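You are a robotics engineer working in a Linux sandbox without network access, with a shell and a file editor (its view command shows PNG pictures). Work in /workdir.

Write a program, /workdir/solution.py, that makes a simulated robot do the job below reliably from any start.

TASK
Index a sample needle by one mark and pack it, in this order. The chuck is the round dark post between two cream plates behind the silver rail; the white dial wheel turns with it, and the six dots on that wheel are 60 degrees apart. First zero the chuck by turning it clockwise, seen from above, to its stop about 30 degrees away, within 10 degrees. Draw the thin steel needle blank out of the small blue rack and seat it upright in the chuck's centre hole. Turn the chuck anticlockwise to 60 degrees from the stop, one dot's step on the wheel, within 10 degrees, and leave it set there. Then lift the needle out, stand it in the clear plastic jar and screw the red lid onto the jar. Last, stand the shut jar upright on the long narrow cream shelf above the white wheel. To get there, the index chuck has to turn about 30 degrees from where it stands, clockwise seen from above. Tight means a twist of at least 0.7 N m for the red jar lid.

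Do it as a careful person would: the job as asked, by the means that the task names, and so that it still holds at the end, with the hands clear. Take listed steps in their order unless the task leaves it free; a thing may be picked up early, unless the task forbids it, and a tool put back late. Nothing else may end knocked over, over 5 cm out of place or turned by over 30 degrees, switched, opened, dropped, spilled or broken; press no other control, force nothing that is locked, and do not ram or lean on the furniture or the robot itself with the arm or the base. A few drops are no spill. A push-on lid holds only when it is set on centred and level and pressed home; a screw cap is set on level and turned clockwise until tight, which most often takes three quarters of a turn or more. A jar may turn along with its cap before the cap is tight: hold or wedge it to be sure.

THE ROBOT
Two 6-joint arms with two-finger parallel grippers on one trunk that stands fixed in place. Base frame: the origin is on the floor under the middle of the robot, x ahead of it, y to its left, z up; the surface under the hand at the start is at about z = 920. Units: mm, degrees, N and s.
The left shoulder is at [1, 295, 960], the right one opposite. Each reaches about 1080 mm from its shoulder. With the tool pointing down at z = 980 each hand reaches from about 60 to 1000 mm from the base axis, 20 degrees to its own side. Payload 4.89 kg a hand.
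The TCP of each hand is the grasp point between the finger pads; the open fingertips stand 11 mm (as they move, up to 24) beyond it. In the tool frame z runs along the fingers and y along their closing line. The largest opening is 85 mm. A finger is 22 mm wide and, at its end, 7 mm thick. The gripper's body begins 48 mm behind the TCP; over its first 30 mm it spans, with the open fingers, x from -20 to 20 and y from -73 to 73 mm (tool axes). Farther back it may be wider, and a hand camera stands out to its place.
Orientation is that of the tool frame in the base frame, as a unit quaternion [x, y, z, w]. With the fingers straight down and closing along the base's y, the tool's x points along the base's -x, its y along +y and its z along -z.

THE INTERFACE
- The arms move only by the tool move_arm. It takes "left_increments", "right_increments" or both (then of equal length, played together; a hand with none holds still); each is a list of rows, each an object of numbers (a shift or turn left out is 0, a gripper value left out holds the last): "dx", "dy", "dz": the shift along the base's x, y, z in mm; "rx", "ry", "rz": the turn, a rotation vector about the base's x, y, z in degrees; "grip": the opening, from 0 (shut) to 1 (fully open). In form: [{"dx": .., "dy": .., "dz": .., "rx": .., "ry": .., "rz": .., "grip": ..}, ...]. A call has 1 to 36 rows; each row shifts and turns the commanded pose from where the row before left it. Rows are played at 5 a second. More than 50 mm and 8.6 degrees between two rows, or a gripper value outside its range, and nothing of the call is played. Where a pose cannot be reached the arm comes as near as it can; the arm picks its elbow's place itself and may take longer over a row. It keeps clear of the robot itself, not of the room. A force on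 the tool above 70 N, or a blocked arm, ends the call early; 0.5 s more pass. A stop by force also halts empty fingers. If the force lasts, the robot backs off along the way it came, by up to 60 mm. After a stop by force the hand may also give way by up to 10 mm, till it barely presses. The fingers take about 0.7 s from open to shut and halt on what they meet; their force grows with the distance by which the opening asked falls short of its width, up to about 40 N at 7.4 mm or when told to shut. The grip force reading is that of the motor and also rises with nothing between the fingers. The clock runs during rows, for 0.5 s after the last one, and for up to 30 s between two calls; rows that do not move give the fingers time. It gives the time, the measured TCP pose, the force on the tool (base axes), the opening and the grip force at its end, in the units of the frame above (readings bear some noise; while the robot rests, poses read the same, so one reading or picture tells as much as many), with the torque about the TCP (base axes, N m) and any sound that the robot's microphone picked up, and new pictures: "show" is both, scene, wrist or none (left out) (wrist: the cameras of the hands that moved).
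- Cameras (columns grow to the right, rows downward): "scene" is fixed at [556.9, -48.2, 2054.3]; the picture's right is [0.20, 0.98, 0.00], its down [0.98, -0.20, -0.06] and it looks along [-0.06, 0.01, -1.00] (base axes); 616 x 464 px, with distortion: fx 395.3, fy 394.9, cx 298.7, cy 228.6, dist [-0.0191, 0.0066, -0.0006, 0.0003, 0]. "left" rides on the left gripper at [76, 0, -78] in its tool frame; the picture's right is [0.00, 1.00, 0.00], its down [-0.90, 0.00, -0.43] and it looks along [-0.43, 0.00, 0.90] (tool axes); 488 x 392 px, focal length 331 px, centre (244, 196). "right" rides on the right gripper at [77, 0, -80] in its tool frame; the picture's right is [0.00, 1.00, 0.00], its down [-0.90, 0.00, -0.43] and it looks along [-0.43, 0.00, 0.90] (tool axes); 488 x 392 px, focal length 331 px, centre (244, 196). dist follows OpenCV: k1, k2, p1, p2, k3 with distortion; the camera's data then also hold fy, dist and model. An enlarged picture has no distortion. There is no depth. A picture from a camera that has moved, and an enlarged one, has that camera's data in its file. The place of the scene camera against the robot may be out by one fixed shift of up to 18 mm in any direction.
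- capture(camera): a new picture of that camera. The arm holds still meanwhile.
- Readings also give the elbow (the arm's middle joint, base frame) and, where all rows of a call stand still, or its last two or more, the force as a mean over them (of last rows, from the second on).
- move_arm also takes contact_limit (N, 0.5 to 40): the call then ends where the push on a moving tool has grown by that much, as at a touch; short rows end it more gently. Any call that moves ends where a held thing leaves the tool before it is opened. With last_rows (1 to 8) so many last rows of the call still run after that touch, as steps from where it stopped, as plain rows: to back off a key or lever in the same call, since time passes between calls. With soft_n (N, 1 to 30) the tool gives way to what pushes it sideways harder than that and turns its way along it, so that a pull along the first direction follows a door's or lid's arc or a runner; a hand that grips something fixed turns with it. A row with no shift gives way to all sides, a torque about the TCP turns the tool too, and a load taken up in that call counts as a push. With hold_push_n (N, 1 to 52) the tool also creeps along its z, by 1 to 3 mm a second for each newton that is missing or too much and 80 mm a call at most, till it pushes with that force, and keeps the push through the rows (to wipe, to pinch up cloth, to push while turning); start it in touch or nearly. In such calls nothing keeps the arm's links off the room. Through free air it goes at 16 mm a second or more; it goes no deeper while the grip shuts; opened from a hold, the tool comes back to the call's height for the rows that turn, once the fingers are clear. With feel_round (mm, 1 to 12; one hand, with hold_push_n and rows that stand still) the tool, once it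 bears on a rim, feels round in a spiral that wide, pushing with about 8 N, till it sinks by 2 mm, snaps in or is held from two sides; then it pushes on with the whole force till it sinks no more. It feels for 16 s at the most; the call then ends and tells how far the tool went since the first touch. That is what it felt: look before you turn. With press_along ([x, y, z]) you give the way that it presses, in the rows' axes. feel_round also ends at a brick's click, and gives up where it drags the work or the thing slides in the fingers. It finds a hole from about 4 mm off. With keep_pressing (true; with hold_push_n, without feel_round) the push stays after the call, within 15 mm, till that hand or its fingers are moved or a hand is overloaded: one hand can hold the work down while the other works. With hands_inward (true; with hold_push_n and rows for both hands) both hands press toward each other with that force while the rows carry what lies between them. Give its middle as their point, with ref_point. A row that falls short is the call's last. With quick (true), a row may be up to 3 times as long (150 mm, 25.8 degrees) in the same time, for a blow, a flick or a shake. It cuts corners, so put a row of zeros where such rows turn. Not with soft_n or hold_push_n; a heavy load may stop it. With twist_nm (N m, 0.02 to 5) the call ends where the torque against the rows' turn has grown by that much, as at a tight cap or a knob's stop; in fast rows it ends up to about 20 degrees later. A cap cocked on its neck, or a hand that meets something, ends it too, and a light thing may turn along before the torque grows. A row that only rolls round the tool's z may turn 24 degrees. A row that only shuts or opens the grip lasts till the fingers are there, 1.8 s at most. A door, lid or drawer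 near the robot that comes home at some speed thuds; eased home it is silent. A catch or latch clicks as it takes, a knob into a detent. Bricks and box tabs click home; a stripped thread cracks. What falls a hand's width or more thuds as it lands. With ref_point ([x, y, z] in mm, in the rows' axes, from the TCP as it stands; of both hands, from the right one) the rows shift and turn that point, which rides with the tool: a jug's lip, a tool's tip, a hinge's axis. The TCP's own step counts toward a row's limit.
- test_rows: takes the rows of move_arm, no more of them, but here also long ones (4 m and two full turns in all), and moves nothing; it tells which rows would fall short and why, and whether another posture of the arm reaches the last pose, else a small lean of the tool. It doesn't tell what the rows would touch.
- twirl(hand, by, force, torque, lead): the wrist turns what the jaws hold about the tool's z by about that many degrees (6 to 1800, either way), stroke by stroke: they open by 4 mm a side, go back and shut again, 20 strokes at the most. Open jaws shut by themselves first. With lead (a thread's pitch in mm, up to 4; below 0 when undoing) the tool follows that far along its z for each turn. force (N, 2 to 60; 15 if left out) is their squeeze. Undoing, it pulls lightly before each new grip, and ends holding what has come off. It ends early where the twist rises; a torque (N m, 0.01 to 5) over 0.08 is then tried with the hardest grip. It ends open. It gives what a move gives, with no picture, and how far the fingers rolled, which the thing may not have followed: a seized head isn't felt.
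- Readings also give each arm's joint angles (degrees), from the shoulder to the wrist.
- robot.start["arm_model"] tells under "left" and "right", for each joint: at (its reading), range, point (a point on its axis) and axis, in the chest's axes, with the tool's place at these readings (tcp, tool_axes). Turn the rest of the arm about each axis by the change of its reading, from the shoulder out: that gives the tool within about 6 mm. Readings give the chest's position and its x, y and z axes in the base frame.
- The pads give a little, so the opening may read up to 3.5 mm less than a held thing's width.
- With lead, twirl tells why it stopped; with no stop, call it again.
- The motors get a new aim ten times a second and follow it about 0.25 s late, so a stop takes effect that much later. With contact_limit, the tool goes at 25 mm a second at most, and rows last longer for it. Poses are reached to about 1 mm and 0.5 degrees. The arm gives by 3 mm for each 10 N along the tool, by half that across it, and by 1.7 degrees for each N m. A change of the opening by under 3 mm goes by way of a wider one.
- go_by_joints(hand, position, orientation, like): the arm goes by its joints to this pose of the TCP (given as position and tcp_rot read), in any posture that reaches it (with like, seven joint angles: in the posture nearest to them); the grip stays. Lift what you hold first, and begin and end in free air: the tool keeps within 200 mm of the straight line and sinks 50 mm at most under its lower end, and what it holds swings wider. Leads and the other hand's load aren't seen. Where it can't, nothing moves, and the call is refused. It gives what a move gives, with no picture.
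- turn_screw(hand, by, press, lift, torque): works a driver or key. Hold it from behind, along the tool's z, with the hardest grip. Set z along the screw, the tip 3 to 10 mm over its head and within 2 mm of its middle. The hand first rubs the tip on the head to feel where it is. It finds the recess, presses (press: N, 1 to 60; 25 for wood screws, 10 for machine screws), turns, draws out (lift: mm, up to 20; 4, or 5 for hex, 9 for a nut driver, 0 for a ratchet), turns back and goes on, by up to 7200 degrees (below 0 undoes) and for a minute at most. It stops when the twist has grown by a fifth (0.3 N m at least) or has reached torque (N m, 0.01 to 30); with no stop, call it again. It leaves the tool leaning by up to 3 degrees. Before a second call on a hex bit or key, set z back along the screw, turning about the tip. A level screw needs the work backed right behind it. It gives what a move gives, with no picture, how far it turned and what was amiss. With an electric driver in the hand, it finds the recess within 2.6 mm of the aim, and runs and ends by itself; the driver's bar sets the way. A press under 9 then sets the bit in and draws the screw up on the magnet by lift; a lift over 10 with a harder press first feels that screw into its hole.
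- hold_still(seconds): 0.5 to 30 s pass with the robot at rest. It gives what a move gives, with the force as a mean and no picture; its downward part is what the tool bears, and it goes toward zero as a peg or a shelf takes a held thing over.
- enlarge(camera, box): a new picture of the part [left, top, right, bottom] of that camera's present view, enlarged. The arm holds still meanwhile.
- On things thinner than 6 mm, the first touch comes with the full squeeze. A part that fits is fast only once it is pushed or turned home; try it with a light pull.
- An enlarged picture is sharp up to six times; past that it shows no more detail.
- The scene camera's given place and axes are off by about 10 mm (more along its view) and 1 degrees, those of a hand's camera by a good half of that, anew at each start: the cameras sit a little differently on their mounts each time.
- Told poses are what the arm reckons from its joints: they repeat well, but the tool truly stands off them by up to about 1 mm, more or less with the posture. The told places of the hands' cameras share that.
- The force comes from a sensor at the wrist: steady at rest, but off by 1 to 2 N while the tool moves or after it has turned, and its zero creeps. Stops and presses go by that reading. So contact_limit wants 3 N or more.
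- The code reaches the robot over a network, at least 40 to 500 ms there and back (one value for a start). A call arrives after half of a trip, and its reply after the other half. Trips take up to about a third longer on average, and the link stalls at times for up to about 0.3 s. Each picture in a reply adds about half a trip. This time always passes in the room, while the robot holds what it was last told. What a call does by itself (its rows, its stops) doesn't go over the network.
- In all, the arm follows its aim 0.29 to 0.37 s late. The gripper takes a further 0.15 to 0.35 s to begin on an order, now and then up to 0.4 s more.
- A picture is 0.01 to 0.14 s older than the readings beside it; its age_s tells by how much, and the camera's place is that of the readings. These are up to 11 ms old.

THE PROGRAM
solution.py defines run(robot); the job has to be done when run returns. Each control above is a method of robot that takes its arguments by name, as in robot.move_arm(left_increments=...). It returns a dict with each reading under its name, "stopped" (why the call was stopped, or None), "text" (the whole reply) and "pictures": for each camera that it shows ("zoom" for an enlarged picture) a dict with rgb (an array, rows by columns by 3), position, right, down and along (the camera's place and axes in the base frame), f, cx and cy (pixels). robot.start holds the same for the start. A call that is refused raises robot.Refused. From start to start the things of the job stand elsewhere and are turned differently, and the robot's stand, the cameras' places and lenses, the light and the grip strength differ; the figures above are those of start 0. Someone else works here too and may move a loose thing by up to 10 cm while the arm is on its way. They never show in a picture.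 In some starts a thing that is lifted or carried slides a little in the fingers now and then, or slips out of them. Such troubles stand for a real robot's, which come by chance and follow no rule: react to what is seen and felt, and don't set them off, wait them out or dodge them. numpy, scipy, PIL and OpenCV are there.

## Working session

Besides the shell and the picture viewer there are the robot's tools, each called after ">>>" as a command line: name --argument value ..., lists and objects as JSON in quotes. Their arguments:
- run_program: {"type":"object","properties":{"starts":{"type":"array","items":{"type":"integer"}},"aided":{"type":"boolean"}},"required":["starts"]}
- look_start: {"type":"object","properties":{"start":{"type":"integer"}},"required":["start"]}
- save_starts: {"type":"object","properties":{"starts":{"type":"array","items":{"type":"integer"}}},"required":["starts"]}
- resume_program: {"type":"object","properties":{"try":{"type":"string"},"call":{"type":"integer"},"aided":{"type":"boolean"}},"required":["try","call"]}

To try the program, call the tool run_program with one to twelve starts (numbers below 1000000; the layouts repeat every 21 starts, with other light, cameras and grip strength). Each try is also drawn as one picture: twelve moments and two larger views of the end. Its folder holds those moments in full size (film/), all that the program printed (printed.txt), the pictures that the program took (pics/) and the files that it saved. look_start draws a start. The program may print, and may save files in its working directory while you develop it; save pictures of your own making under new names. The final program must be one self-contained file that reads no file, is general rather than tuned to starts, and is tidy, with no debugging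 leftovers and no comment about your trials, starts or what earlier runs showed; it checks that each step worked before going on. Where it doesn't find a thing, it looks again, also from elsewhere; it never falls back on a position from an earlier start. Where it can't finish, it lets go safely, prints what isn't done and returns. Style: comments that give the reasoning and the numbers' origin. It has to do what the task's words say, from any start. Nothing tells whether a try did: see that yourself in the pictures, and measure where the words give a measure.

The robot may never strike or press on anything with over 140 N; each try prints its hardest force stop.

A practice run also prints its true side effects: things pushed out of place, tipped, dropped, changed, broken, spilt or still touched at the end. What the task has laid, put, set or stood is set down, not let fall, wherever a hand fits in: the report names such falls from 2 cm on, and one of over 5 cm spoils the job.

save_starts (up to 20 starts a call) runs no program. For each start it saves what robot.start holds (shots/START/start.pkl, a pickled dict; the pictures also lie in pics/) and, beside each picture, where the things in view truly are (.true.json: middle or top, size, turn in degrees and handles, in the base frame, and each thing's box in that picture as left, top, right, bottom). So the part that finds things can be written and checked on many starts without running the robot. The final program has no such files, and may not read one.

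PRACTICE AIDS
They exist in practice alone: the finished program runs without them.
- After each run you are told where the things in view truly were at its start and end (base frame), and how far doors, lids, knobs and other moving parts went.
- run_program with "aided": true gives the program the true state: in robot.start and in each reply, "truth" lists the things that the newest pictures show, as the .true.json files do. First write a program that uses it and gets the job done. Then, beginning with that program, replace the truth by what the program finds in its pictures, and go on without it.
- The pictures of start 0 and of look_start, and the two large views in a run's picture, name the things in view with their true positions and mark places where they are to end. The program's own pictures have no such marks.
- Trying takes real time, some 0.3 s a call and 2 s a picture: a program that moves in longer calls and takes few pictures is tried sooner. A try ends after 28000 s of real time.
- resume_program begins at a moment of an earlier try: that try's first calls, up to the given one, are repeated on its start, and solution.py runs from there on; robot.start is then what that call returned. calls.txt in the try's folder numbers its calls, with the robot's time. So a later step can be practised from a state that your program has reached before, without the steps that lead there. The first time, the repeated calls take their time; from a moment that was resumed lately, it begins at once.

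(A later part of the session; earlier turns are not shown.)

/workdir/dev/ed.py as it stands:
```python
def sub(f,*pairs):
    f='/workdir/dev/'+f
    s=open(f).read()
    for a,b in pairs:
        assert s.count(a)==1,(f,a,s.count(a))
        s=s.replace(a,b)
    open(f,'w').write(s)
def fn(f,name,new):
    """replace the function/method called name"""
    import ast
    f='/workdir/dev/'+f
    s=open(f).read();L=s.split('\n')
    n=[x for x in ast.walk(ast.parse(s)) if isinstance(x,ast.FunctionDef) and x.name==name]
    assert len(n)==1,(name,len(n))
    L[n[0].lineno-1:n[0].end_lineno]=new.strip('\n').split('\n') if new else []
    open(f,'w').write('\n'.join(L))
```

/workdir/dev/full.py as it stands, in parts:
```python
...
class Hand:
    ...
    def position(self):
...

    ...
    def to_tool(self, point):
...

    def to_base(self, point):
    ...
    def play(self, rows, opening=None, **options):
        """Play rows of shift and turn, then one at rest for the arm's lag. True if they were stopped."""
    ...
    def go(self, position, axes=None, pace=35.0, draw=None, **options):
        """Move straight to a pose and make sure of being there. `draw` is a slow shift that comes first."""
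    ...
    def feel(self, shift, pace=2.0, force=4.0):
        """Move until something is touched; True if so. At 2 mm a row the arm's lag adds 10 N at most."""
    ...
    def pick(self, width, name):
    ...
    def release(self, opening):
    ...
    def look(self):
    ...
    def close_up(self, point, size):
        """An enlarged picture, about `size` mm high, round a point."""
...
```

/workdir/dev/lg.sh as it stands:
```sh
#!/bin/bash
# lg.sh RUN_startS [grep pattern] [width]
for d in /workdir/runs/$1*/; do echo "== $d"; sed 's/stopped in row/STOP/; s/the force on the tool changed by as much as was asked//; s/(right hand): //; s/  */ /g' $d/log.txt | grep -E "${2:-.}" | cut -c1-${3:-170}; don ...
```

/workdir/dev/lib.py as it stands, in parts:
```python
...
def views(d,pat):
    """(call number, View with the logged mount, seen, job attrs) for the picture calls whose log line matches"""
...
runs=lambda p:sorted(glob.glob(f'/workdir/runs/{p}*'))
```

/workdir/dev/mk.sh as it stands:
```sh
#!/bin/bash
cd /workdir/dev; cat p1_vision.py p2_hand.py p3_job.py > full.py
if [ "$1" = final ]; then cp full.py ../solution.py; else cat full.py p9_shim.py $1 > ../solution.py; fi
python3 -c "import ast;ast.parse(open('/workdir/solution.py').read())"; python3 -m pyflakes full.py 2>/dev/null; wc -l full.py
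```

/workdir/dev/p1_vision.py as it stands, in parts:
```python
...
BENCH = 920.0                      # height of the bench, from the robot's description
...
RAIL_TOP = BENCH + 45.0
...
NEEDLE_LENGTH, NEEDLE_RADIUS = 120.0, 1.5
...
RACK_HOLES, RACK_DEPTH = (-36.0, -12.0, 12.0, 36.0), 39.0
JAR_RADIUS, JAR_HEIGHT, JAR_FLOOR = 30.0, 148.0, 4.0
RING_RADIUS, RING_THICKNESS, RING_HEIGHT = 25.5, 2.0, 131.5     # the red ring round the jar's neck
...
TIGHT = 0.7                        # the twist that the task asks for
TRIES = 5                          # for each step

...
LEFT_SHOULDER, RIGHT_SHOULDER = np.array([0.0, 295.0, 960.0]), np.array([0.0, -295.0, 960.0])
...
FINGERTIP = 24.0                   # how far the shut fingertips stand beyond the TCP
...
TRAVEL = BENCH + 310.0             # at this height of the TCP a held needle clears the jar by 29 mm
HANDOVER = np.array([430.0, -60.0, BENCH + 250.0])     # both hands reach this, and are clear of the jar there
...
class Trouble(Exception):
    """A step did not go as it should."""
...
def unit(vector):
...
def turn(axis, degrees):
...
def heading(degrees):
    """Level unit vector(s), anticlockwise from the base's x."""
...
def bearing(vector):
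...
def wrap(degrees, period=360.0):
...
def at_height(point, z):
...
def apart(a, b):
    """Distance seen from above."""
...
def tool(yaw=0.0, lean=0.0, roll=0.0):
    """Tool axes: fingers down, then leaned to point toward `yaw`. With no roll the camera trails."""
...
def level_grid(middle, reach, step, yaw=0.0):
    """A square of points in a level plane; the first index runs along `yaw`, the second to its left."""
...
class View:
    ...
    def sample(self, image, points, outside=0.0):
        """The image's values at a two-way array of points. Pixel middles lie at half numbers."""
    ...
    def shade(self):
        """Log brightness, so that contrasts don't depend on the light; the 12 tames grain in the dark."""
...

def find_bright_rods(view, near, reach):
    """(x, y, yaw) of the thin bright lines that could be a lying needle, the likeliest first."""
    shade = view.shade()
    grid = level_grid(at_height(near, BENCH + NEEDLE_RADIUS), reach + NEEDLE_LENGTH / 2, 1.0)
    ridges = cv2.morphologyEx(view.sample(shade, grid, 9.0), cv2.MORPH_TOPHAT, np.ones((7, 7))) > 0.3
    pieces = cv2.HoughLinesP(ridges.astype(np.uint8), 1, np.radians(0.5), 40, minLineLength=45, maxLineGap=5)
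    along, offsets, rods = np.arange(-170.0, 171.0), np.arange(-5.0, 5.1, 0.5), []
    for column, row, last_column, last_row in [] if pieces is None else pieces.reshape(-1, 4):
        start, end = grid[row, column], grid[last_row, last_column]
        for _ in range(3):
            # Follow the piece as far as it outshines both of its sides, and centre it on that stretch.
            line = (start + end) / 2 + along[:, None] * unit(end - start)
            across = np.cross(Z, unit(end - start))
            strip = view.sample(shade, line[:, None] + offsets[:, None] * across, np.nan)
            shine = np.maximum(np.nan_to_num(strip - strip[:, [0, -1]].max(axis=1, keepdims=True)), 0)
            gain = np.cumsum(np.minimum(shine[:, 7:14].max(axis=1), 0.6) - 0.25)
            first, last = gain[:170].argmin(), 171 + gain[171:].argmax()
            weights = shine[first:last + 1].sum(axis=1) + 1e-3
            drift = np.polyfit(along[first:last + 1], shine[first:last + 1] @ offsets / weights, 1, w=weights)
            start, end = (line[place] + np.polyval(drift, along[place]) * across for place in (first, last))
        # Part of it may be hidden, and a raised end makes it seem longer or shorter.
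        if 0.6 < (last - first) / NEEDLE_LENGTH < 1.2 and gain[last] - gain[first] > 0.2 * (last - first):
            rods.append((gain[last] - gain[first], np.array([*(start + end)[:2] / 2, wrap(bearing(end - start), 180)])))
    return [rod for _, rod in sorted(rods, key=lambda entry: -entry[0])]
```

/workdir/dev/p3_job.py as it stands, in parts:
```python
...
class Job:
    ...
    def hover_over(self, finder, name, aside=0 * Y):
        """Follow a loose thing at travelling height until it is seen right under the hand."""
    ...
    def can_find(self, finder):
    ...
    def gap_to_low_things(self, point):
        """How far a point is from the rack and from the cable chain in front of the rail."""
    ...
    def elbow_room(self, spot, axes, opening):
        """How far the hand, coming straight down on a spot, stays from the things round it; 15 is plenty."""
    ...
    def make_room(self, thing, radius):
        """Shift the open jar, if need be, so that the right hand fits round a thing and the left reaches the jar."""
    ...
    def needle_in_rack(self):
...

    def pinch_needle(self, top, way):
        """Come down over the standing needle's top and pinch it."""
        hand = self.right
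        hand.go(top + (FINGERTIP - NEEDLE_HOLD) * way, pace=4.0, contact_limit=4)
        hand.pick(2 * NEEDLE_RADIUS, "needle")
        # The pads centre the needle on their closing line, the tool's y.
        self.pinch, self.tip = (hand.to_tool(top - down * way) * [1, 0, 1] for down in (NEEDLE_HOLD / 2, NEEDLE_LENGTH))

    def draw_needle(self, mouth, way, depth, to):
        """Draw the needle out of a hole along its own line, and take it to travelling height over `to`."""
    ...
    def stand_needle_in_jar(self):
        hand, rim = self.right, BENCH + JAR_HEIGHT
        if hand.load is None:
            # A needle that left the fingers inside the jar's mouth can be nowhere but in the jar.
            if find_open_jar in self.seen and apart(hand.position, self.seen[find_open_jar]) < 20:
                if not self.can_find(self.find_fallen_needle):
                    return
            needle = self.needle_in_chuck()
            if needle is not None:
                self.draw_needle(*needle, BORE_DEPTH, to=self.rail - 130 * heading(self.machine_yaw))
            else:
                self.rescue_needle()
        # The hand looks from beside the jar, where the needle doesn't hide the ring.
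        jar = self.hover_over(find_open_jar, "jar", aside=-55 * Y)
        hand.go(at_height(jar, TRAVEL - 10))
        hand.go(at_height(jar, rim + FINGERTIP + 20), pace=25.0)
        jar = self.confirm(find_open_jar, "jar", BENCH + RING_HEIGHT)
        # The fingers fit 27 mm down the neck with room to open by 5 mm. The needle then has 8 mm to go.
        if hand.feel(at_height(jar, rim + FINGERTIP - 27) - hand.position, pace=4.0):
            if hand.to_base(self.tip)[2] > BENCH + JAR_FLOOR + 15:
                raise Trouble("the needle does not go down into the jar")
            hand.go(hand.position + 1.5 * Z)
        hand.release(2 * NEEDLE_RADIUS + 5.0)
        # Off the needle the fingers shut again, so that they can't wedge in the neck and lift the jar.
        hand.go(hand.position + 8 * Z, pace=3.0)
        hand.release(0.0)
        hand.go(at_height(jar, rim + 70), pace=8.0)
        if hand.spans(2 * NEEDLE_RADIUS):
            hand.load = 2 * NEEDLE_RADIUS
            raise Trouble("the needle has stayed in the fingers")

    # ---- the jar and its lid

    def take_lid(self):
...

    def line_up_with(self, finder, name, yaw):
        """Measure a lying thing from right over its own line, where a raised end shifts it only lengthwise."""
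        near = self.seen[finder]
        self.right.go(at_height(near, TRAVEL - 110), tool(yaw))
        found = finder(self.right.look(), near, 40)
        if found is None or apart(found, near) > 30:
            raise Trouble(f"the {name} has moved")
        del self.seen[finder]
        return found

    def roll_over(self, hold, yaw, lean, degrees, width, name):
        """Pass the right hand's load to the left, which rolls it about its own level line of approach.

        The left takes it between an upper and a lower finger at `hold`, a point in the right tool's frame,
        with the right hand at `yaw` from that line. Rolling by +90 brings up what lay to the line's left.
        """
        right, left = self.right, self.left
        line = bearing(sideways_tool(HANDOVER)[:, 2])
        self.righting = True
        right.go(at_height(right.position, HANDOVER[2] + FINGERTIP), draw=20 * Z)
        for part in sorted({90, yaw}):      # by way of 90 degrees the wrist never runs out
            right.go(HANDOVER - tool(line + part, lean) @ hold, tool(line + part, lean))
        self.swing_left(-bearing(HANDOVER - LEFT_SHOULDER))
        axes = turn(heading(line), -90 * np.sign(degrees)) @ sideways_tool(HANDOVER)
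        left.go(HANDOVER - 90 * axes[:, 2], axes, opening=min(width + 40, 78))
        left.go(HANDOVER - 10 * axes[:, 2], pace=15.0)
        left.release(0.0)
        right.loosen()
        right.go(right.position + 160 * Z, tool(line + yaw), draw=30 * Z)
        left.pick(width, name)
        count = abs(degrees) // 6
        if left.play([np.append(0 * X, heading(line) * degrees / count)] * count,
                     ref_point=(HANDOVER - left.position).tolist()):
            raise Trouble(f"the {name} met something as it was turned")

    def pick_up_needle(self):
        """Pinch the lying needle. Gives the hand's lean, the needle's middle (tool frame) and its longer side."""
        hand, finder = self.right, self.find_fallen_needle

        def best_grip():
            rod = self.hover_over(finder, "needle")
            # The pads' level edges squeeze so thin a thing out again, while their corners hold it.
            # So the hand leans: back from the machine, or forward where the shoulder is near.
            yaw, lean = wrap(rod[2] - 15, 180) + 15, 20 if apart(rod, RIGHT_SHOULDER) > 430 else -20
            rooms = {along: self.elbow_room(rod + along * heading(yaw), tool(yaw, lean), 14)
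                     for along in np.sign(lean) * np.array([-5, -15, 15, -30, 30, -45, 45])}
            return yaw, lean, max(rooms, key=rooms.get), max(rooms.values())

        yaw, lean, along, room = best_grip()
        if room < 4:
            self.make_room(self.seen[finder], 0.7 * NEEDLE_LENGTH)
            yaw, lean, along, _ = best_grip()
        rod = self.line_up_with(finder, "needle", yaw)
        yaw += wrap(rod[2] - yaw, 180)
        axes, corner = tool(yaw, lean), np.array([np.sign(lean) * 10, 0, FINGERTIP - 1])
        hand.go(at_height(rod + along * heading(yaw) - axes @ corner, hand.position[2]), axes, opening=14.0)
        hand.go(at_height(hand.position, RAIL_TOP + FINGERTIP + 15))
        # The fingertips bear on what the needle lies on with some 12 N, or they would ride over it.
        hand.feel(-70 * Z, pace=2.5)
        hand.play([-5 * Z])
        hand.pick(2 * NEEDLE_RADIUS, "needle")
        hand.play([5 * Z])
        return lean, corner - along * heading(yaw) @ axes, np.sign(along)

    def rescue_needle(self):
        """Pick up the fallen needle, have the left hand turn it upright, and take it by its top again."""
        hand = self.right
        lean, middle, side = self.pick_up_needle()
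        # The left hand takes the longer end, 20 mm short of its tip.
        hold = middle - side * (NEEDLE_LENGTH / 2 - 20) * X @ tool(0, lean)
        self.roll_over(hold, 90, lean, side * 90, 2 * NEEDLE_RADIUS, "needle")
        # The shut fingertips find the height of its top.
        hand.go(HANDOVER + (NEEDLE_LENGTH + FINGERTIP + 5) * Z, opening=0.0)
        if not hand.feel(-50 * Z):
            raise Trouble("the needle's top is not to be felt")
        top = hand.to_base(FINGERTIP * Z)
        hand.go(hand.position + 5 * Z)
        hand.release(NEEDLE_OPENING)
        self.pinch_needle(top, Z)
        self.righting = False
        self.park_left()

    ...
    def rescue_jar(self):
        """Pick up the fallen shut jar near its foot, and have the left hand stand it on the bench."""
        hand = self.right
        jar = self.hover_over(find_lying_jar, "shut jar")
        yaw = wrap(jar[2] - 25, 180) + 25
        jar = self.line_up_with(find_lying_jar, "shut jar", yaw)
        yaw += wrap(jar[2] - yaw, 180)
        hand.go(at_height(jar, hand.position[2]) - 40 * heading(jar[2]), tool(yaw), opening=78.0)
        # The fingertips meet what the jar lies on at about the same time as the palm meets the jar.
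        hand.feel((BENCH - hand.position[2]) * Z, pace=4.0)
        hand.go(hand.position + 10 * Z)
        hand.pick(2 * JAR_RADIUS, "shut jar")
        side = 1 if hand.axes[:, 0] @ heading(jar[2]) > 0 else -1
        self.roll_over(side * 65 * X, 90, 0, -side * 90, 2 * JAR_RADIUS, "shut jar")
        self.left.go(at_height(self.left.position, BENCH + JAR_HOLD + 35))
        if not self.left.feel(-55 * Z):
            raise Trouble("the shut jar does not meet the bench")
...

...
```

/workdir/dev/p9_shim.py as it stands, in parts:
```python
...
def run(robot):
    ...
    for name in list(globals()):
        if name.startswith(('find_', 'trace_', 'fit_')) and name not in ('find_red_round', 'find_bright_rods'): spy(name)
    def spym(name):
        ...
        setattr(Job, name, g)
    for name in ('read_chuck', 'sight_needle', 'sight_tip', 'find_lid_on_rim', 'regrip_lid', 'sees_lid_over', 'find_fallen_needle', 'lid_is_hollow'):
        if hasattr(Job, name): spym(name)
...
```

View /workdir/dev/m.png

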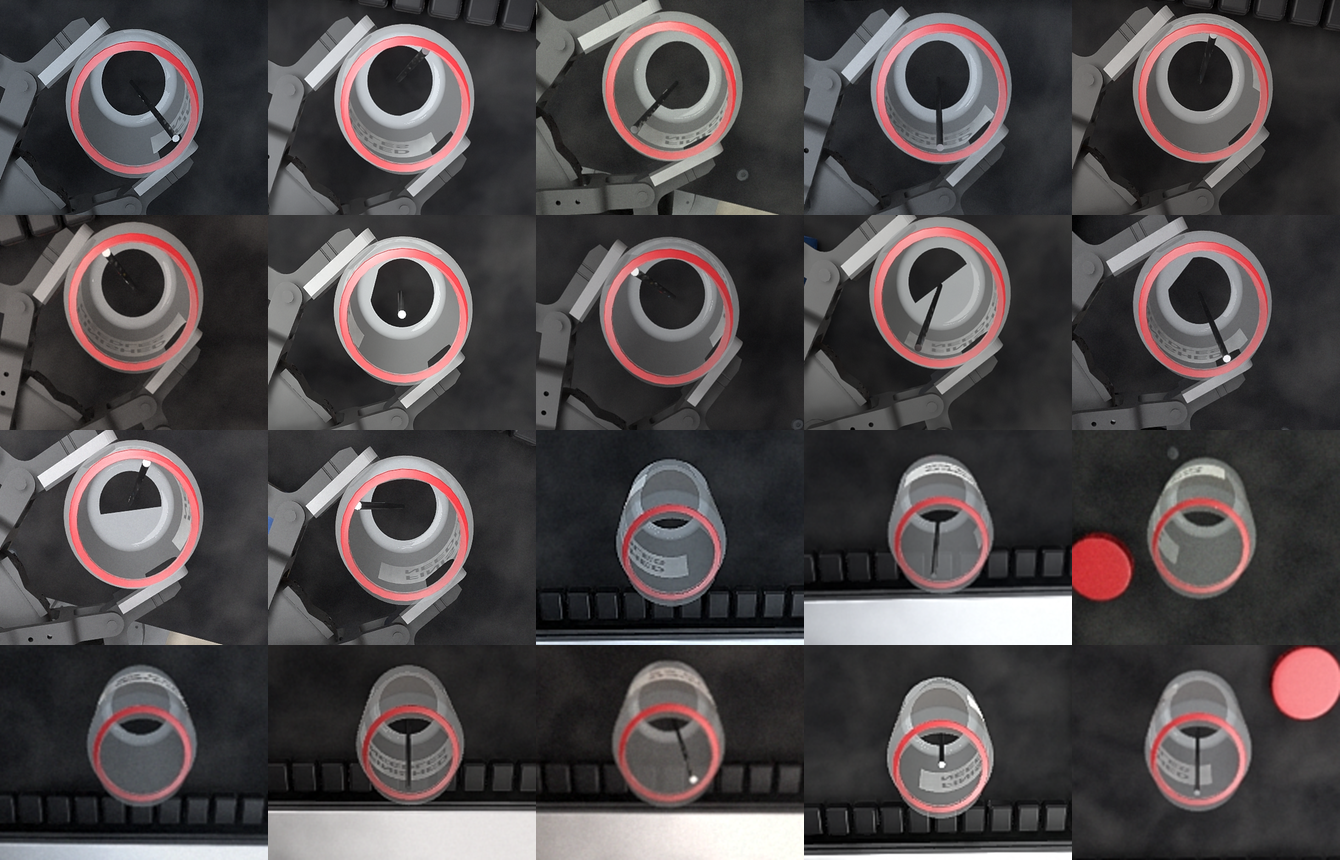

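```bash
cd /workdir/dev && python3 - <<'E'
from ed import *
sub('p1_vision.py',("TRIES = 5                          # for each step","TRIES = 8                          # for each step"),
('''def find_bright_rods(view''','''def shows_needle_in(view, jar):
    """Whether a thin dark line shows through the jar's mouth, in front of its pale inner wall."""
    step = 0.4
    grid = level_grid(jar + NEEDLE_LENGTH * Z, 45, step)

    def from_axis(height):
        crossing = view.origin + (grid - view.origin) * (view.origin - jar - height * Z)[2] / (view.origin - grid[0, 0])[2]
        return np.linalg.norm((crossing - jar)[..., :2], axis=2)

    wall = (from_axis(RING_HEIGHT) < RING_RADIUS - 4.5) & (from_axis(0) > JAR_RADIUS + 2)
    darker = cv2.morphologyEx(view.sample(view.shade(), grid), cv2.MORPH_BLACKHAT, np.ones((15, 15)))
    return np.sum(wall & (darker > 0.4)) * step ** 2


def find_bright_rods(view'''))
sub('p3_job.py',('''            # A needle that left the fingers inside the jar's mouth can be nowhere but in the jar.
            if find_open_jar in self.seen and apart(hand.position, self.seen[find_open_jar]) < 20:
                if not self.can_find(self.find_fallen_needle):
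                    return
''',''),
('''heading(self.machine_yaw))
            else:
                self.rescue_needle()
''','''heading(self.machine_yaw))
            elif self.needle_is_in_jar():
                return
            else:
                self.rescue_needle()
'''),
('''            raise Trouble("the needle has stayed in the fingers")
''','''            raise Trouble("the needle has stayed in the fingers")
        if not self.needle_is_in_jar():
            raise Trouble("the needle is not to be seen in the jar")
'''),
('''    def pinch_needle(self''','''    def needle_is_in_jar(self):
        """The wall hides a needle that leans toward the camera, so the hand looks in from up to three sides."""
        jar = self.hover_over(find_open_jar, "jar")
        for offset in ((20, 0, 70), (55, 35, 70), (55, -35, 70)):
            self.right.go(jar + JAR_HEIGHT * Z + offset)
            if shows_needle_in(self.right.close_up(jar + RING_HEIGHT * Z, 65), jar) > 1000:
                return True
        return True

    def pinch_needle(self'''))
fn('p3_job.py','line_up_with','''
    def look_along(self, finder, name, near, aside=0.0):
        """Measure a lying thing from over its own line, or from so far aside, toward the middle of the bench.

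        Gives the finder's answer, the same line's yaw as the wrist likes it, and the camera's place.
        """
        yaw = wrap(near[2] - 15, 180) + 15
        across = heading(yaw + 90) * np.copysign(aside, (HANDOVER - near) @ heading(yaw + 90))
        self.right.go(at_height(near, TRAVEL - 110) + across, tool(yaw))
        view = self.right.look()
        found = finder(view, near, 40)
        if found is None or apart(found, near) > 30:
            raise Trouble(f"the {name} has moved")
        return found, yaw + wrap(found[2] - yaw, 180), view.origin

    def sight_fallen_needle(self):
        """The needle's middle, yaw and slope, for one end may rest on something. Each view gives a plane."""
        finder = self.find_fallen_needle
        rod, yaw, eye = self.look_along(finder, "needle", self.hover_over(finder, "needle"))
        other_rod, other_yaw, other_eye = self.look_along(finder, "needle", rod, aside=90.0)
        ray, other_ray = (at_height(seen, BENCH + NEEDLE_RADIUS) - origin
                          for seen, origin in ((rod, eye), (other_rod, other_eye)))
        normal, other_normal = np.cross(ray, heading(yaw)), np.cross(other_ray, heading(other_yaw))
        way = unit(np.cross(normal, other_normal))
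        way *= np.sign(way @ heading(yaw))
        middle = eye + ray * ((other_eye - eye) @ other_normal) / (ray @ other_normal)
        return middle, bearing(way), np.degrees(np.arcsin(way[2]))
''')
fn('p3_job.py','pick_up_needle','''
    def pick_up_needle(self):
        """Pinch the fallen needle. Gives its middle (tool frame), the hand's lean against it and its longer side."""
        hand = self.right
        self.make_room(self.hover_over(self.find_fallen_needle, "needle"), NEEDLE_LENGTH / 2)
        middle, yaw, slope = self.sight_fallen_needle()
        # On the flat the pads' level edges squeeze so thin a thing out again, while their corners hold it.
        # So the hand leans: back from the machine, or forward where the shoulder is near.
        lean = 0 if abs(slope) > 10 else 20 if apart(middle, RIGHT_SHOULDER) > 430 else -20
        axes, corner = tool(yaw, lean), np.array([lean / 2, 0, FINGERTIP - 1])
        along = max(np.sign(lean - slope) * np.array([-5, -15, 15, -30, 30, -45, 45]),
                    key=lambda along: self.elbow_room(middle + along * heading(yaw), axes, 14))
        spot = middle + along * X @ turn(Y, slope) @ turn(Z, -yaw)
        hand.go(at_height(spot - axes @ corner, hand.position[2]), axes, opening=14.0)
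        hand.go(at_height(hand.position, max(spot[2], RAIL_TOP) + FINGERTIP + 15))
        # The fingertips bear on what the needle lies on with some 12 N, or they would ride over it.
        press = 5 * Z * hand.feel(spot - 15 * Z - hand.to_base(corner), pace=2.5)
        hand.play([-press])
        hand.pick(2 * NEEDLE_RADIUS, "needle")
        hand.play([press])
        return hand.to_tool(middle) * [1, 0, 1], lean - slope, -np.sign(along)
''')
sub('p3_job.py',("lean, middle, side = self.pick_up_needle()","middle, lean, side = self.pick_up_needle()"),
("hold = middle - side * (NEEDLE","hold = middle + side * (NEEDLE"),("lean, side * 90, 2 * NEEDLE_RADIUS","lean, -side * 90, 2 * NEEDLE_RADIUS"),
("count = abs(degrees) // 6","count = int(abs(degrees) / 6)"),
('''        jar = self.hover_over(find_lying_jar, "shut jar")
        yaw = wrap(jar[2] - 25, 180) + 25
        jar = self.line_up_with(find_lying_jar, "shut jar", yaw)
        yaw += wrap(jar[2] - yaw, 180)
''','''        jar, yaw, _ = self.look_along(find_lying_jar, "shut jar", self.hover_over(find_lying_jar, "shut jar"))
'''))
sub('p9_shim.py',("('find_', 'trace_', 'fit_')","('find_', 'trace_', 'fit_', 'shows_')"),("'lid_is_hollow'","'lid_is_hollow', 'sight_fallen_needle', 'pick_up_needle'"))
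E
cat > x1.py <<'E'

import random as _rnd
SKIP=('zero_chuck','index_chuck','set_lid_on','screw_down','tighten','shelve_jar')
def _seat(s):
    s.needle_is_in_jar()
    n=s.needle_in_rack(); s.draw_needle(*n,RACK_DEPTH,to=n[0])
    h=s.right
    while True:
        p=np.array([s.rail[0]-_rnd.uniform(110,200),_rnd.uniform(-200,150),1230]); yaw=_rnd.uniform(-70,70)
        if apart(p,s.seen[find_open_jar])>75 and s.gap_to_low_things(p)>15: break
    h.go(p,tool(yaw,-4)); h.go(at_height(p,1100))
    h.has_dropped=True; h.release(12)
Job.seat_needle=_seat
E
./mk.sh x1.py
```

```text
1358 full.py
```

>>> run_program --starts '[1,2,5,6,7,8,12,13]' --aided true

```text
start 1: the program ran to its end; ended at 88 s after 63 calls; force stops 0; side effects: none; picture: runs/036_start1/film.png
truly, at the start (base frame, mm): index chuck middle [685.0, -133.0, 1006.0], turned to 30.0 degrees (shut 0.0, open 240.0); needle blank middle [366.0, 202.0, 986.0], turned -90.0 degrees; index chuck bore top [685.0, -133.0, 1000.0], turned -60.0 degrees; needle jar middle [486.0, -3.0, 994.0], turned -132.0 degrees; narrow feed shelf top [800.0, 10.0, 1078.0], turned -90.0 degrees; blue needle rack middle [400.0, 204.0, 942.0], turned 0.0 degrees; red jar lid middle [380.0, -150.0, 927.0], turned -90.0 degrees; banded card pack middle [402.0, 345.0, 957.0], turned -90.0 degrees; card holder middle [400.0, 345.0, 950.0], turned -90.0 degrees; needle pallet middle [711.0, -322.0, 1196.0], turned -90.0 degrees; needle pallet middle [710.0, -321.0, 1176.0], turned -91.0 degrees; needle pallet middle [711.0, -323.0, 1155.0], turned -90.0 degrees; needle pallet middle [710.0, -322.0, 1135.0], turned -90.0 degrees; needle pallet middle [711.0, -321.0, 1114.0], turned -91.0 degrees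; white index wheel middle [654.0, 68.0, 975.0], turned to 30.0 degrees (shut 0.0, open 240.0); needle pallet middle [710.0, -323.0, 1094.0], turned -90.0 degrees
truly, at the end (base frame, mm): index chuck middle [685.0, -133.0, 1006.0], turned to 30.0 degrees (shut 0.0, open 240.0); needle blank middle [469.0, 130.0, 922.0], turned -54.0 degrees; index chuck bore top [685.0, -133.0, 1000.0], turned -60.0 degrees; needle jar middle [486.0, -3.0, 994.0], turned -132.0 degrees; narrow feed shelf top [800.0, 10.0, 1078.0], turned -90.0 degrees; white index wheel middle [654.0, 68.0, 975.0], turned to 30.0 degrees (shut 0.0, open 240.0); red jar lid middle [380.0, -150.0, 927.0], turned -90.0 degrees; needle pallet middle [710.0, -322.0, 1135.0], turned -90.0 degrees; needle pallet middle [711.0, -321.0, 1114.0], turned -91.0 degrees; needle pallet middle [710.0, -321.0, 1176.0], turned -91.0 degrees; needle pallet middle [711.0, -323.0, 1155.0], turned -90.0 degrees; needle pallet middle [710.0, -323.0, 1094.0], turned -90.0 degrees; needle pallet middle [711.0, -322.0, 1196.0], turned -90.0 degrees; needle pallet middle [711.0, -322.0, 1073.0], turned -90.0 degrees; blue needle rack middle [401.0, 204.0, 942.0], turned 0.0 degrees; needle pallet middle [710.0, -321.0, 1053.0], turned -91.0 degrees
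truly, parts that move: index chuck turns from 0 (shut) to 240 (open) degrees: 30 at the start, 30 to 30 on the way, 30 at the end; white index wheel turns from 0 (shut) to 240 (open) degrees: 30 at the start, 30 to 30 on the way, 30 at the end

start 2: the program ran to its end; ended at 121 s after 63 calls; force stops 0; side effects: none; picture: runs/036_start2/film.png
truly, at the start (base frame, mm): index chuck middle [685.0, -133.0, 1006.0], turned to 30.0 degrees (shut 0.0, open 240.0); needle blank middle [366.0, 109.0, 986.0], turned -90.0 degrees; index chuck bore top [685.0, -133.0, 1000.0], turned -60.0 degrees; needle jar middle [328.0, -66.0, 994.0], turned -31.0 degrees; narrow feed shelf top [800.0, 10.0, 1078.0], turned -90.0 degrees; blue needle rack middle [400.0, 111.0, 942.0], turned 0.0 degrees; needle pallet middle [711.0, -322.0, 1196.0], turned -90.0 degrees; needle pallet middle [710.0, -321.0, 1176.0], turned -91.0 degrees; needle pallet middle [711.0, -323.0, 1155.0], turned -90.0 degrees; banded card pack middle [402.0, 345.0, 957.0], turned -90.0 degrees; needle pallet middle [710.0, -322.0, 1135.0], turned -90.0 degrees; white index wheel middle [654.0, 68.0, 975.0], turned to 30.0 degrees (shut 0.0, open 240.0); card holder middle [400.0, 345.0, 950.0], turned -90.0 degrees; needle pallet middle [711.0, -321.0, 1114.0], turned -91.0 degrees; red jar lid middle [380.0, -150.0, 927.0], turned -90.0 degrees; needle pallet middle [710.0, -323.0, 1094.0], turned -90.0 degrees
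truly, at the end (base frame, mm): index chuck middle [685.0, -133.0, 1006.0], turned to 30.0 degrees (shut 0.0, open 240.0); needle blank middle [482.0, -61.0, 922.0], turned -29.0 degrees; index chuck bore top [685.0, -133.0, 1000.0], turned -60.0 degrees; needle jar middle [328.0, -66.0, 994.0], turned -31.0 degrees; narrow feed shelf top [800.0, 10.0, 1078.0], turned -90.0 degrees; red jar lid middle [380.0, -150.0, 927.0], turned -90.0 degrees; blue needle rack middle [400.0, 111.0, 942.0], turned 0.0 degrees; white index wheel middle [654.0, 68.0, 975.0], turned to 30.0 degrees (shut 0.0, open 240.0); needle pallet middle [710.0, -322.0, 1135.0], turned -90.0 degrees; needle pallet middle [711.0, -321.0, 1114.0], turned -91.0 degrees; needle pallet middle [710.0, -321.0, 1176.0], turned -91.0 degrees; needle pallet middle [711.0, -323.0, 1155.0], turned -90.0 degrees; needle pallet middle [710.0, -323.0, 1094.0], turned -90.0 degrees; needle pallet middle [711.0, -322.0, 1196.0], turned -90.0 degrees; needle pallet middle [711.0, -322.0, 1073.0], turned -90.0 degrees; banded card pack middle [402.0, 345.0, 957.0], turned -90.0 degrees
truly, parts that move: index chuck turns from 0 (shut) to 240 (open) degrees: 30 at the start, 30 to 30 on the way, 30 at the end; white index wheel turns from 0 (shut) to 240 (open) degrees: 30 at the start, 30 to 30 on the way, 30 at the end

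start 5: the program ran to its end; ended at 89 s after 63 calls; force stops 0; side effects: none; picture: runs/036_start5/film.png
truly, at the start (base frame, mm): index chuck middle [685.0, -183.0, 1006.0], turned to 30.0 degrees (shut 0.0, open 240.0); needle blank middle [366.0, 140.0, 986.0], turned -90.0 degrees; index chuck bore top [685.0, -183.0, 1000.0], turned -60.0 degrees; needle jar middle [460.0, -161.0, 994.0], turned -113.0 degrees; narrow feed shelf top [800.0, -40.0, 1078.0], turned -90.0 degrees; needle pallet middle [711.0, -372.0, 1196.0], turned -90.0 degrees; needle pallet middle [710.0, -372.0, 1135.0], turned -90.0 degrees; needle pallet middle [711.0, -371.0, 1114.0], turned -91.0 degrees; needle pallet middle [710.0, -373.0, 1094.0], turned -90.0 degrees; needle pallet middle [711.0, -372.0, 1073.0], turned -90.0 degrees; needle pallet middle [710.0, -371.0, 1053.0], turned -91.0 degrees; blue needle rack middle [400.0, 142.0, 942.0], turned 0.0 degrees; needle pallet middle [711.0, -373.0, 1033.0], turned -90.0 degrees; red jar lid middle [380.0, -200.0, 927.0], turned -90.0 degrees; needle pallet middle [710.0, -372.0, 1012.0], turned -90.0 degrees; needle pallet middle [711.0, -371.0, 992.0], turned -91.0 degrees
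truly, at the end (base frame, mm): index chuck middle [685.0, -183.0, 1006.0], turned to 30.0 degrees (shut 0.0, open 240.0); needle blank middle [477.0, 155.0, 922.0], turned -25.0 degrees; index chuck bore top [685.0, -183.0, 1000.0], turned -60.0 degrees; needle jar middle [460.0, -161.0, 994.0], turned -113.0 degrees; narrow feed shelf top [800.0, -40.0, 1078.0], turned -90.0 degrees; red jar lid middle [380.0, -200.0, 927.0], turned -90.0 degrees; needle pallet middle [711.0, -372.0, 1196.0], turned -90.0 degrees; needle pallet middle [710.0, -371.0, 1053.0], turned -91.0 degrees; needle pallet middle [711.0, -373.0, 1033.0], turned -90.0 degrees; needle pallet middle [710.0, -372.0, 1012.0], turned -90.0 degrees; needle pallet middle [711.0, -371.0, 992.0], turned -91.0 degrees; white index wheel middle [654.0, 18.0, 975.0], turned to 30.0 degrees (shut 0.0, open 240.0); needle pallet middle [710.0, -373.0, 971.0], turned -90.0 degrees; needle pallet middle [711.0, -372.0, 951.0], turned -90.0 degrees; needle pallet middle [710.0, -371.0, 930.0], turned -91.0 degrees; blue needle rack middle [400.0, 142.0, 942.0], turned 0.0 degrees
truly, parts that move: index chuck turns from 0 (shut) to 240 (open) degrees: 30 at the start, 30 to 30 on the way, 30 at the end; white index wheel turns from 0 (shut) to 240 (open) degrees: 30 at the start, 30 to 30 on the way, 30 at the end

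start 6: the program ran to its end; ended at 89 s after 63 calls; force stops 0; side effects: none; picture: runs/036_start6/film.png
truly, at the start (base frame, mm): index chuck middle [685.0, -133.0, 1006.0], turned to 30.0 degrees (shut 0.0, open 240.0); needle blank middle [366.0, 205.0, 986.0], turned -90.0 degrees; index chuck bore top [685.0, -133.0, 1000.0], turned -60.0 degrees; needle jar middle [487.0, -7.0, 994.0], turned 88.0 degrees; narrow feed shelf top [800.0, 10.0, 1078.0], turned -90.0 degrees; blue needle rack middle [400.0, 207.0, 942.0], turned 0.0 degrees; banded card pack middle [402.0, 345.0, 957.0], turned -90.0 degrees; white index wheel middle [654.0, 68.0, 975.0], turned to 30.0 degrees (shut 0.0, open 240.0); red jar lid middle [380.0, -150.0, 927.0], turned -90.0 degrees; needle pallet middle [711.0, -322.0, 1196.0], turned -90.0 degrees; card holder middle [400.0, 345.0, 950.0], turned -90.0 degrees; needle pallet middle [710.0, -321.0, 1176.0], turned -90.0 degrees; needle pallet middle [711.0, -323.0, 1155.0], turned -89.0 degrees
truly, at the end (base frame, mm): index chuck middle [685.0, -133.0, 1006.0], turned to 30.0 degrees (shut 0.0, open 240.0); needle blank middle [493.0, -220.0, 930.0], turned 18.0 degrees; index chuck bore top [685.0, -133.0, 1000.0], turned -60.0 degrees; needle jar middle [487.0, -7.0, 994.0], turned 88.0 degrees; narrow feed shelf top [800.0, 10.0, 1078.0], turned -90.0 degrees; white index wheel middle [654.0, 68.0, 975.0], turned to 30.0 degrees (shut 0.0, open 240.0); red jar lid middle [380.0, -150.0, 927.0], turned -90.0 degrees; needle pallet middle [710.0, -322.0, 1135.0], turned -90.0 degrees; needle pallet middle [711.0, -321.0, 1114.0], turned -91.0 degrees; needle pallet middle [710.0, -321.0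, 1176.0], turned -90.0 degrees; needle pallet middle [711.0, -323.0, 1155.0], turned -89.0 degrees; needle pallet middle [710.0, -323.0, 1094.0], turned -90.0 degrees; needle pallet middle [711.0, -322.0, 1196.0], turned -90.0 degrees; needle pallet middle [711.0, -322.0, 1073.0], turned -90.0 degrees; needle pallet middle [710.0, -321.0, 1053.0], turned -90.0 degrees; needle pallet middle [711.0, -323.0, 1033.0], turned -90.0 degrees
truly, parts that move: index chuck turns from 0 (shut) to 240 (open) degrees: 30 at the start, 30 to 30 on the way, 30 at the end; white index wheel turns from 0 (shut) to 240 (open) degrees: 30 at the start, 30 to 30 on the way, 30 at the end

start 7: the program ran to its end; ended at 106 s after 63 calls; force stops 0; side effects: none; picture: runs/036_start7/film.png
truly, at the start (base frame, mm): index chuck middle [685.0, -133.0, 1006.0], turned to 30.0 degrees (shut 0.0, open 240.0); needle blank middle [366.0, 125.0, 986.0], turned -90.0 degrees; index chuck bore top [685.0, -133.0, 1000.0], turned -60.0 degrees; needle jar middle [488.0, -180.0, 994.0], turned -124.0 degrees; narrow feed shelf top [800.0, 10.0, 1078.0], turned -90.0 degrees; blue needle rack middle [400.0, 127.0, 942.0], turned 0.0 degrees; red jar lid middle [380.0, -150.0, 927.0], turned -90.0 degrees; banded card pack middle [402.0, 345.0, 957.0], turned -90.0 degrees; white index wheel middle [654.0, 68.0, 975.0], turned to 30.0 degrees (shut 0.0, open 240.0); needle pallet middle [711.0, -322.0, 1196.0], turned -90.0 degrees; card holder middle [400.0, 345.0, 950.0], turned -90.0 degrees; needle pallet middle [710.0, -321.0, 1176.0], turned -91.0 degrees; needle pallet middle [711.0, -323.0, 1155.0], turned -90.0 degrees; needle pallet middle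 [710.0, -322.0, 1135.0], turned -90.0 degrees
truly, at the end (base frame, mm): index chuck middle [685.0, -133.0, 1006.0], turned to 30.0 degrees (shut 0.0, open 240.0); needle blank middle [477.0, -12.0, 922.0], turned 138.0 degrees; index chuck bore top [685.0, -133.0, 1000.0], turned -60.0 degrees; needle jar middle [488.0, -180.0, 994.0], turned -124.0 degrees; narrow feed shelf top [800.0, 10.0, 1078.0], turned -90.0 degrees; needle pallet middle [710.0, -322.0, 1135.0], turned -90.0 degrees; needle pallet middle [711.0, -321.0, 1114.0], turned -91.0 degrees; needle pallet middle [711.0, -323.0, 1155.0], turned -90.0 degrees; needle pallet middle [710.0, -321.0, 1176.0], turned -91.0 degrees; needle pallet middle [710.0, -323.0, 1094.0], turned -90.0 degrees; needle pallet middle [711.0, -322.0, 1196.0], turned -90.0 degrees; needle pallet middle [711.0, -322.0, 1073.0], turned -90.0 degrees; needle pallet middle [710.0, -321.0, 1053.0], turned -91.0 degrees; needle pallet middle [711.0, -323.0, 1033.0], turned -90.0 degrees; needle pallet middle [710.0, -322.0, 1012.0], turned -90.0 degrees; needle pallet middle [711.0, -321.0, 992.0], turned -91.0 degrees
truly, parts that move: index chuck turns from 0 (shut) to 240 (open) degrees: 30 at the start, 30 to 30 on the way, 30 at the end; white index wheel turns from 0 (shut) to 240 (open) degrees: 30 at the start, 30 to 30 on the way, 30 at the end

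start 8: the program ran to its end; ended at 91 s after 63 calls; force stops 0; side effects: none; picture: runs/036_start8/film.png
truly, at the start (base frame, mm): index chuck middle [685.0, -133.0, 1006.0], turned to 30.0 degrees (shut 0.0, open 240.0); needle blank middle [401.0, 148.0, 986.0], turned -90.0 degrees; index chuck bore top [685.0, -133.0, 1000.0], turned -60.0 degrees; needle jar middle [460.0, 18.0, 994.0], turned 148.0 degrees; narrow feed shelf top [800.0, 10.0, 1078.0], turned -90.0 degrees; blue needle rack middle [435.0, 150.0, 942.0], turned 0.0 degrees; white index wheel middle [654.0, 68.0, 975.0], turned to 30.0 degrees (shut 0.0, open 240.0); banded card pack middle [402.0, 345.0, 957.0], turned -90.0 degrees; red jar lid middle [380.0, -150.0, 927.0], turned -90.0 degrees; needle pallet middle [711.0, -322.0, 1196.0], turned -90.0 degrees; card holder middle [400.0, 345.0, 950.0], turned -90.0 degrees; needle pallet middle [710.0, -321.0, 1176.0], turned -91.0 degrees; needle pallet middle [711.0, -323.0, 1155.0], turned -90.0 degrees; needle pallet middle [710.0, -322.0, 1135.0], turned -90.0 degrees
truly, at the end (base frame, mm): index chuck middle [685.0, -133.0, 1006.0], turned to 30.0 degrees (shut 0.0, open 240.0); needle blank middle [467.0, -105.0, 922.0], turned 116.0 degrees; needle jar middle [460.0, 18.0, 994.0], turned 148.0 degrees; narrow feed shelf top [800.0, 10.0, 1078.0], turned -90.0 degrees; white index wheel middle [654.0, 68.0, 975.0], turned to 30.0 degrees (shut 0.0, open 240.0); blue needle rack middle [435.0, 150.0, 942.0], turned 0.0 degrees; red jar lid middle [380.0, -150.0, 927.0], turned -90.0 degrees; needle pallet middle [710.0, -322.0, 1135.0], turned -90.0 degrees; needle pallet middle [711.0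, -321.0, 1114.0], turned -91.0 degrees; needle pallet middle [710.0, -321.0, 1176.0], turned -91.0 degrees; needle pallet middle [711.0, -323.0, 1155.0], turned -90.0 degrees; needle pallet middle [710.0, -323.0, 1094.0], turned -90.0 degrees; needle pallet middle [711.0, -322.0, 1196.0], turned -90.0 degrees; needle pallet middle [711.0, -322.0, 1073.0], turned -90.0 degrees; needle pallet middle [710.0, -321.0, 1053.0], turned -91.0 degrees; needle pallet middle [711.0, -323.0, 1033.0], turned -90.0 degrees
truly, parts that move: index chuck turns from 0 (shut) to 240 (open) degrees: 30 at the start, 30 to 30 on the way, 30 at the end; white index wheel turns from 0 (shut) to 240 (open) degrees: 30 at the start, 30 to 30 on the way, 30 at the end

start 12: the program ran to its end; ended at 97 s after 63 calls; force stops 0; side effects: none; picture: runs/036_start12/film.png
truly, at the start (base frame, mm): index chuck middle [685.0, -133.0, 1006.0], turned to 30.0 degrees (shut 0.0, open 240.0); needle blank middle [366.0, 111.0, 986.0], turned -90.0 degrees; index chuck bore top [685.0, -133.0, 1000.0], turned -60.0 degrees; needle jar middle [441.0, 9.0, 994.0], turned -31.0 degrees; narrow feed shelf top [800.0, 10.0, 1078.0], turned -90.0 degrees; blue needle rack middle [400.0, 113.0, 942.0], turned 0.0 degrees; red jar lid middle [380.0, -150.0, 927.0], turned -90.0 degrees; needle pallet middle [711.0, -322.0, 1196.0], turned -90.0 degrees; white index wheel middle [654.0, 68.0, 975.0], turned to 30.0 degrees (shut 0.0, open 240.0); banded card pack middle [402.0, 345.0, 957.0], turned -90.0 degrees; needle pallet middle [710.0, -321.0, 1176.0], turned -90.0 degrees; needle pallet middle [711.0, -323.0, 1155.0], turned -89.0 degrees; card holder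 middle [400.0, 345.0, 950.0], turned -90.0 degrees; needle pallet middle [710.0, -322.0, 1135.0], turned -90.0 degrees; needle pallet middle [711.0, -321.0, 1114.0], turned -91.0 degrees; needle pallet middle [710.0, -323.0, 1094.0], turned -90.0 degrees
truly, at the end (base frame, mm): index chuck middle [685.0, -133.0, 1006.0], turned to 30.0 degrees (shut 0.0, open 240.0); needle blank middle [464.0, -133.0, 922.0], turned -120.0 degrees; needle jar middle [441.0, 9.0, 994.0], turned -31.0 degrees; narrow feed shelf top [800.0, 10.0, 1078.0], turned -90.0 degrees; white index wheel middle [654.0, 68.0, 975.0], turned to 30.0 degrees (shut 0.0, open 240.0); blue needle rack middle [400.0, 113.0, 942.0], turned 0.0 degrees; red jar lid middle [380.0, -150.0, 927.0], turned -90.0 degrees; needle pallet middle [710.0, -322.0, 1135.0], turned -90.0 degrees; needle pallet middle [711.0, -321.0, 1114.0], turned -91.0 degrees; needle pallet middle [710.0, -321.0, 1176.0], turned -90.0 degrees; needle pallet middle [711.0, -323.0, 1155.0], turned -89.0 degrees; needle pallet middle [710.0, -323.0, 1094.0], turned -90.0 degrees; needle pallet middle [711.0, -322.0, 1196.0], turned -90.0 degrees; needle pallet middle [711.0, -322.0, 1073.0], turned -90.0 degrees; needle pallet middle [710.0, -321.0, 1053.0], turned -90.0 degrees; needle pallet middle [711.0, -323.0, 1033.0], turned -90.0 degrees
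truly, parts that move: index chuck turns from 0 (shut) to 240 (open) degrees: 30 at the start, 30 to 30 on the way, 30 at the end; white index wheel turns from 0 (shut) to 240 (open) degrees: 30 at the start, 30 to 30 on the way, 30 at the end

start 13: the program ran to its end; ended at 91 s after 63 calls; force stops 0; side effects: none; picture: runs/036_start13/film.png
truly, at the start (base frame, mm): index chuck middle [685.0, -133.0, 1006.0], turned to 30.0 degrees (shut 0.0, open 240.0); needle blank middle [366.0, 117.0, 986.0], turned -90.0 degrees; index chuck bore top [685.0, -133.0, 1000.0], turned -60.0 degrees; needle jar middle [359.0, 29.0, 994.0], turned -105.0 degrees; narrow feed shelf top [800.0, 10.0, 1078.0], turned -90.0 degrees; blue needle rack middle [400.0, 119.0, 942.0], turned 0.0 degrees; banded card pack middle [402.0, 345.0, 957.0], turned -90.0 degrees; red jar lid middle [380.0, -150.0, 927.0], turned -90.0 degrees; card holder middle [400.0, 345.0, 950.0], turned -90.0 degrees; needle pallet middle [711.0, -322.0, 1196.0], turned -90.0 degrees; needle pallet middle [710.0, -321.0, 1176.0], turned -91.0 degrees; needle pallet middle [711.0, -323.0, 1155.0], turned -90.0 degrees; white index wheel middle [654.0, 68.0, 975.0], turned to 30.0 degrees (shut 0.0, open 240.0); needle pallet middle [710.0, -322.0, 1135.0], turned -90.0 degrees; needle pallet middle [711.0, -321.0, 1114.0], turned -91.0 degrees
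truly, at the end (base frame, mm): index chuck middle [685.0, -133.0, 1006.0], turned to 30.0 degrees (shut 0.0, open 240.0); needle blank middle [493.0, 86.0, 932.0], turned 117.0 degrees; index chuck bore top [685.0, -133.0, 1000.0], turned -60.0 degrees; needle jar middle [359.0, 29.0, 994.0], turned -105.0 degrees; narrow feed shelf top [800.0, 10.0, 1078.0], turned -90.0 degrees; blue needle rack middle [400.0, 119.0, 942.0], turned 0.0 degrees; red jar lid middle [380.0, -150.0, 927.0], turned -90.0 degrees; white index wheel middle [654.0, 68.0, 975.0], turned to 30.0 degrees (shut 0.0, open 240.0); banded card pack middle [402.0, 345.0, 957.0], turned -90.0 degrees; card holder middle [400.0, 345.0, 950.0], turned -90.0 degrees; needle pallet middle [710.0, -322.0, 1135.0], turned -90.0 degrees; needle pallet middle [711.0, -321.0, 1114.0], turned -91.0 degrees; needle pallet middle [710.0, -321.0, 1176.0], turned -91.0 degrees; needle pallet middle [711.0, -323.0, 1155.0], turned -90.0 degrees; needle pallet middle [710.0, -323.0, 1094.0], turned -90.0 degrees; needle pallet middle [711.0, -322.0, 1196.0], turned -90.0 degrees
truly, parts that move: index chuck turns from 0 (shut) to 240 (open) degrees: 30 at the start, 30 to 30 on the way, 30 at the end; white index wheel turns from 0 (shut) to 240 (open) degrees: 30 at the start, 30 to 30 on the way, 30 at the end
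```

```bash
cd /workdir/dev && ./lg.sh 036 'shows_' | tr '\n' ' ' | sed 's/shows_needle_in//g; s/== .workdir.runs./\n/g'; echo; python3 - <<'E'
from lib import *
for d in runs('034')+runs('033'):
    print(d[-4:],[round(F.shows_needle_in(v,seen['find_open_jar']),1) for n,v,seen,a in views(d,r'(set_lid_on|hold_jar)>confirm')],end='; ')
E
python3 - <<'E'
from ed import *
sub('p3_job.py',("""> 1000:
                return True
        return True""","""> 12:
                return True
        return False"""))
E
cat > x1.py <<'E'

RESUME=('036_start6',63)
SKIP=('find_machine','seat_needle','zero_chuck','index_chuck','set_lid_on','screw_down','tighten','shelve_jar')
E
./mk.sh x1.py
```

```text
036_start1/   2.56    0.00    12.64    2.24    0.00    15.52  
036_start12/   0.00    11.52    0.16    0.00    9.92    0.16  
036_start13/   0.00    1.28    25.44    0.00    1.28    20.80  
036_start2/   0.16    28.00    0.00    0.00    26.56    0.16  
036_start5/   0.00    7.04    22.72    0.00    1.44    21.60  
036_start6/   39.36    21.44    19.04    40.64    21.60    15.04  
036_start7/   0.00    0.00    34.40    0.00    0.00    37.92  
036_start8/   13.44    0.96    20.00    17.12    1.44    30.08  
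6300 [np.float64(0.0), np.float64(0.0), np.float64(51.7)]; 6301 [np.float64(51.7), np.float64(53.1), np.float64(34.1)]; 6302 [np.float64(0.0), np.float64(0.0), np.float64(29.6)]; 6305 [np.float64(10.1), np.float64(11.2), np.float64(47.5)]; 6306 [np.float64(78.7), np.float64(74.4), np.float64(21.1)]; 6307 [np.float64(62.2), np.float64(65.3), np.float64(10.1)]; 6308 [np.float64(49.3), np.float64(53.8), np.float64(15.7)]; 6311 [np.float64(63.5), np.float64(62.9), np.float64(4.6)]; 6312 [np.float64(0.0), np.float64(0.0), np.float64(42.1)]; 6313 [np.float64(6.9), np.float64(6.6), np.float64(51.2)]; 6318 [np.float64(63.8), np.float64(63.0), np.float64(48.3)]; 6320 [np.float64(41.8), np.float64(46.2), np.float64(42.6)]; 4202 [np.float64(0.0), np.float64(0.0), np.float64(74.6)]; 4203 [np.float64(90.9), np.float64(99.8), np.float64(7.2)]; 4204 [np.float64(35.0), np.float64(38.1), np.float64(19.2), np.float64(47.7)]; 4209 [np.float64(47.5), np.float64(37.4), np.float64(34.9)]; 4210 [np.float64(87.4), np.float64(84.8), np.float64(12.2)]; 4211 [np.float64(0.0), np.float64(0.0), np.float64(27.8)]; 4214 [np.float64(0.0), np.float64(0.0), np.float64(59.4)]; 4216 [np.float64(0.0), np.float64(0.0), np.float64(37.3)]; 4217 [np.float64(13.0), np.float64(13.6), np.float64(51.7)]; 4218 [np.float64(14.2), np.float64(8.3), np.float64(56.0)]; 4219 [np.float64(11.7), np.float64(12.5), np.float64(55.5)]; 4220 [np.float64(23.5), np.float64(27.8), np.float64(34.9), np.float64(36.2), np.float64(31.2), np.float64(35.7), np.float64(33.9)]; 1358 full.py
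```

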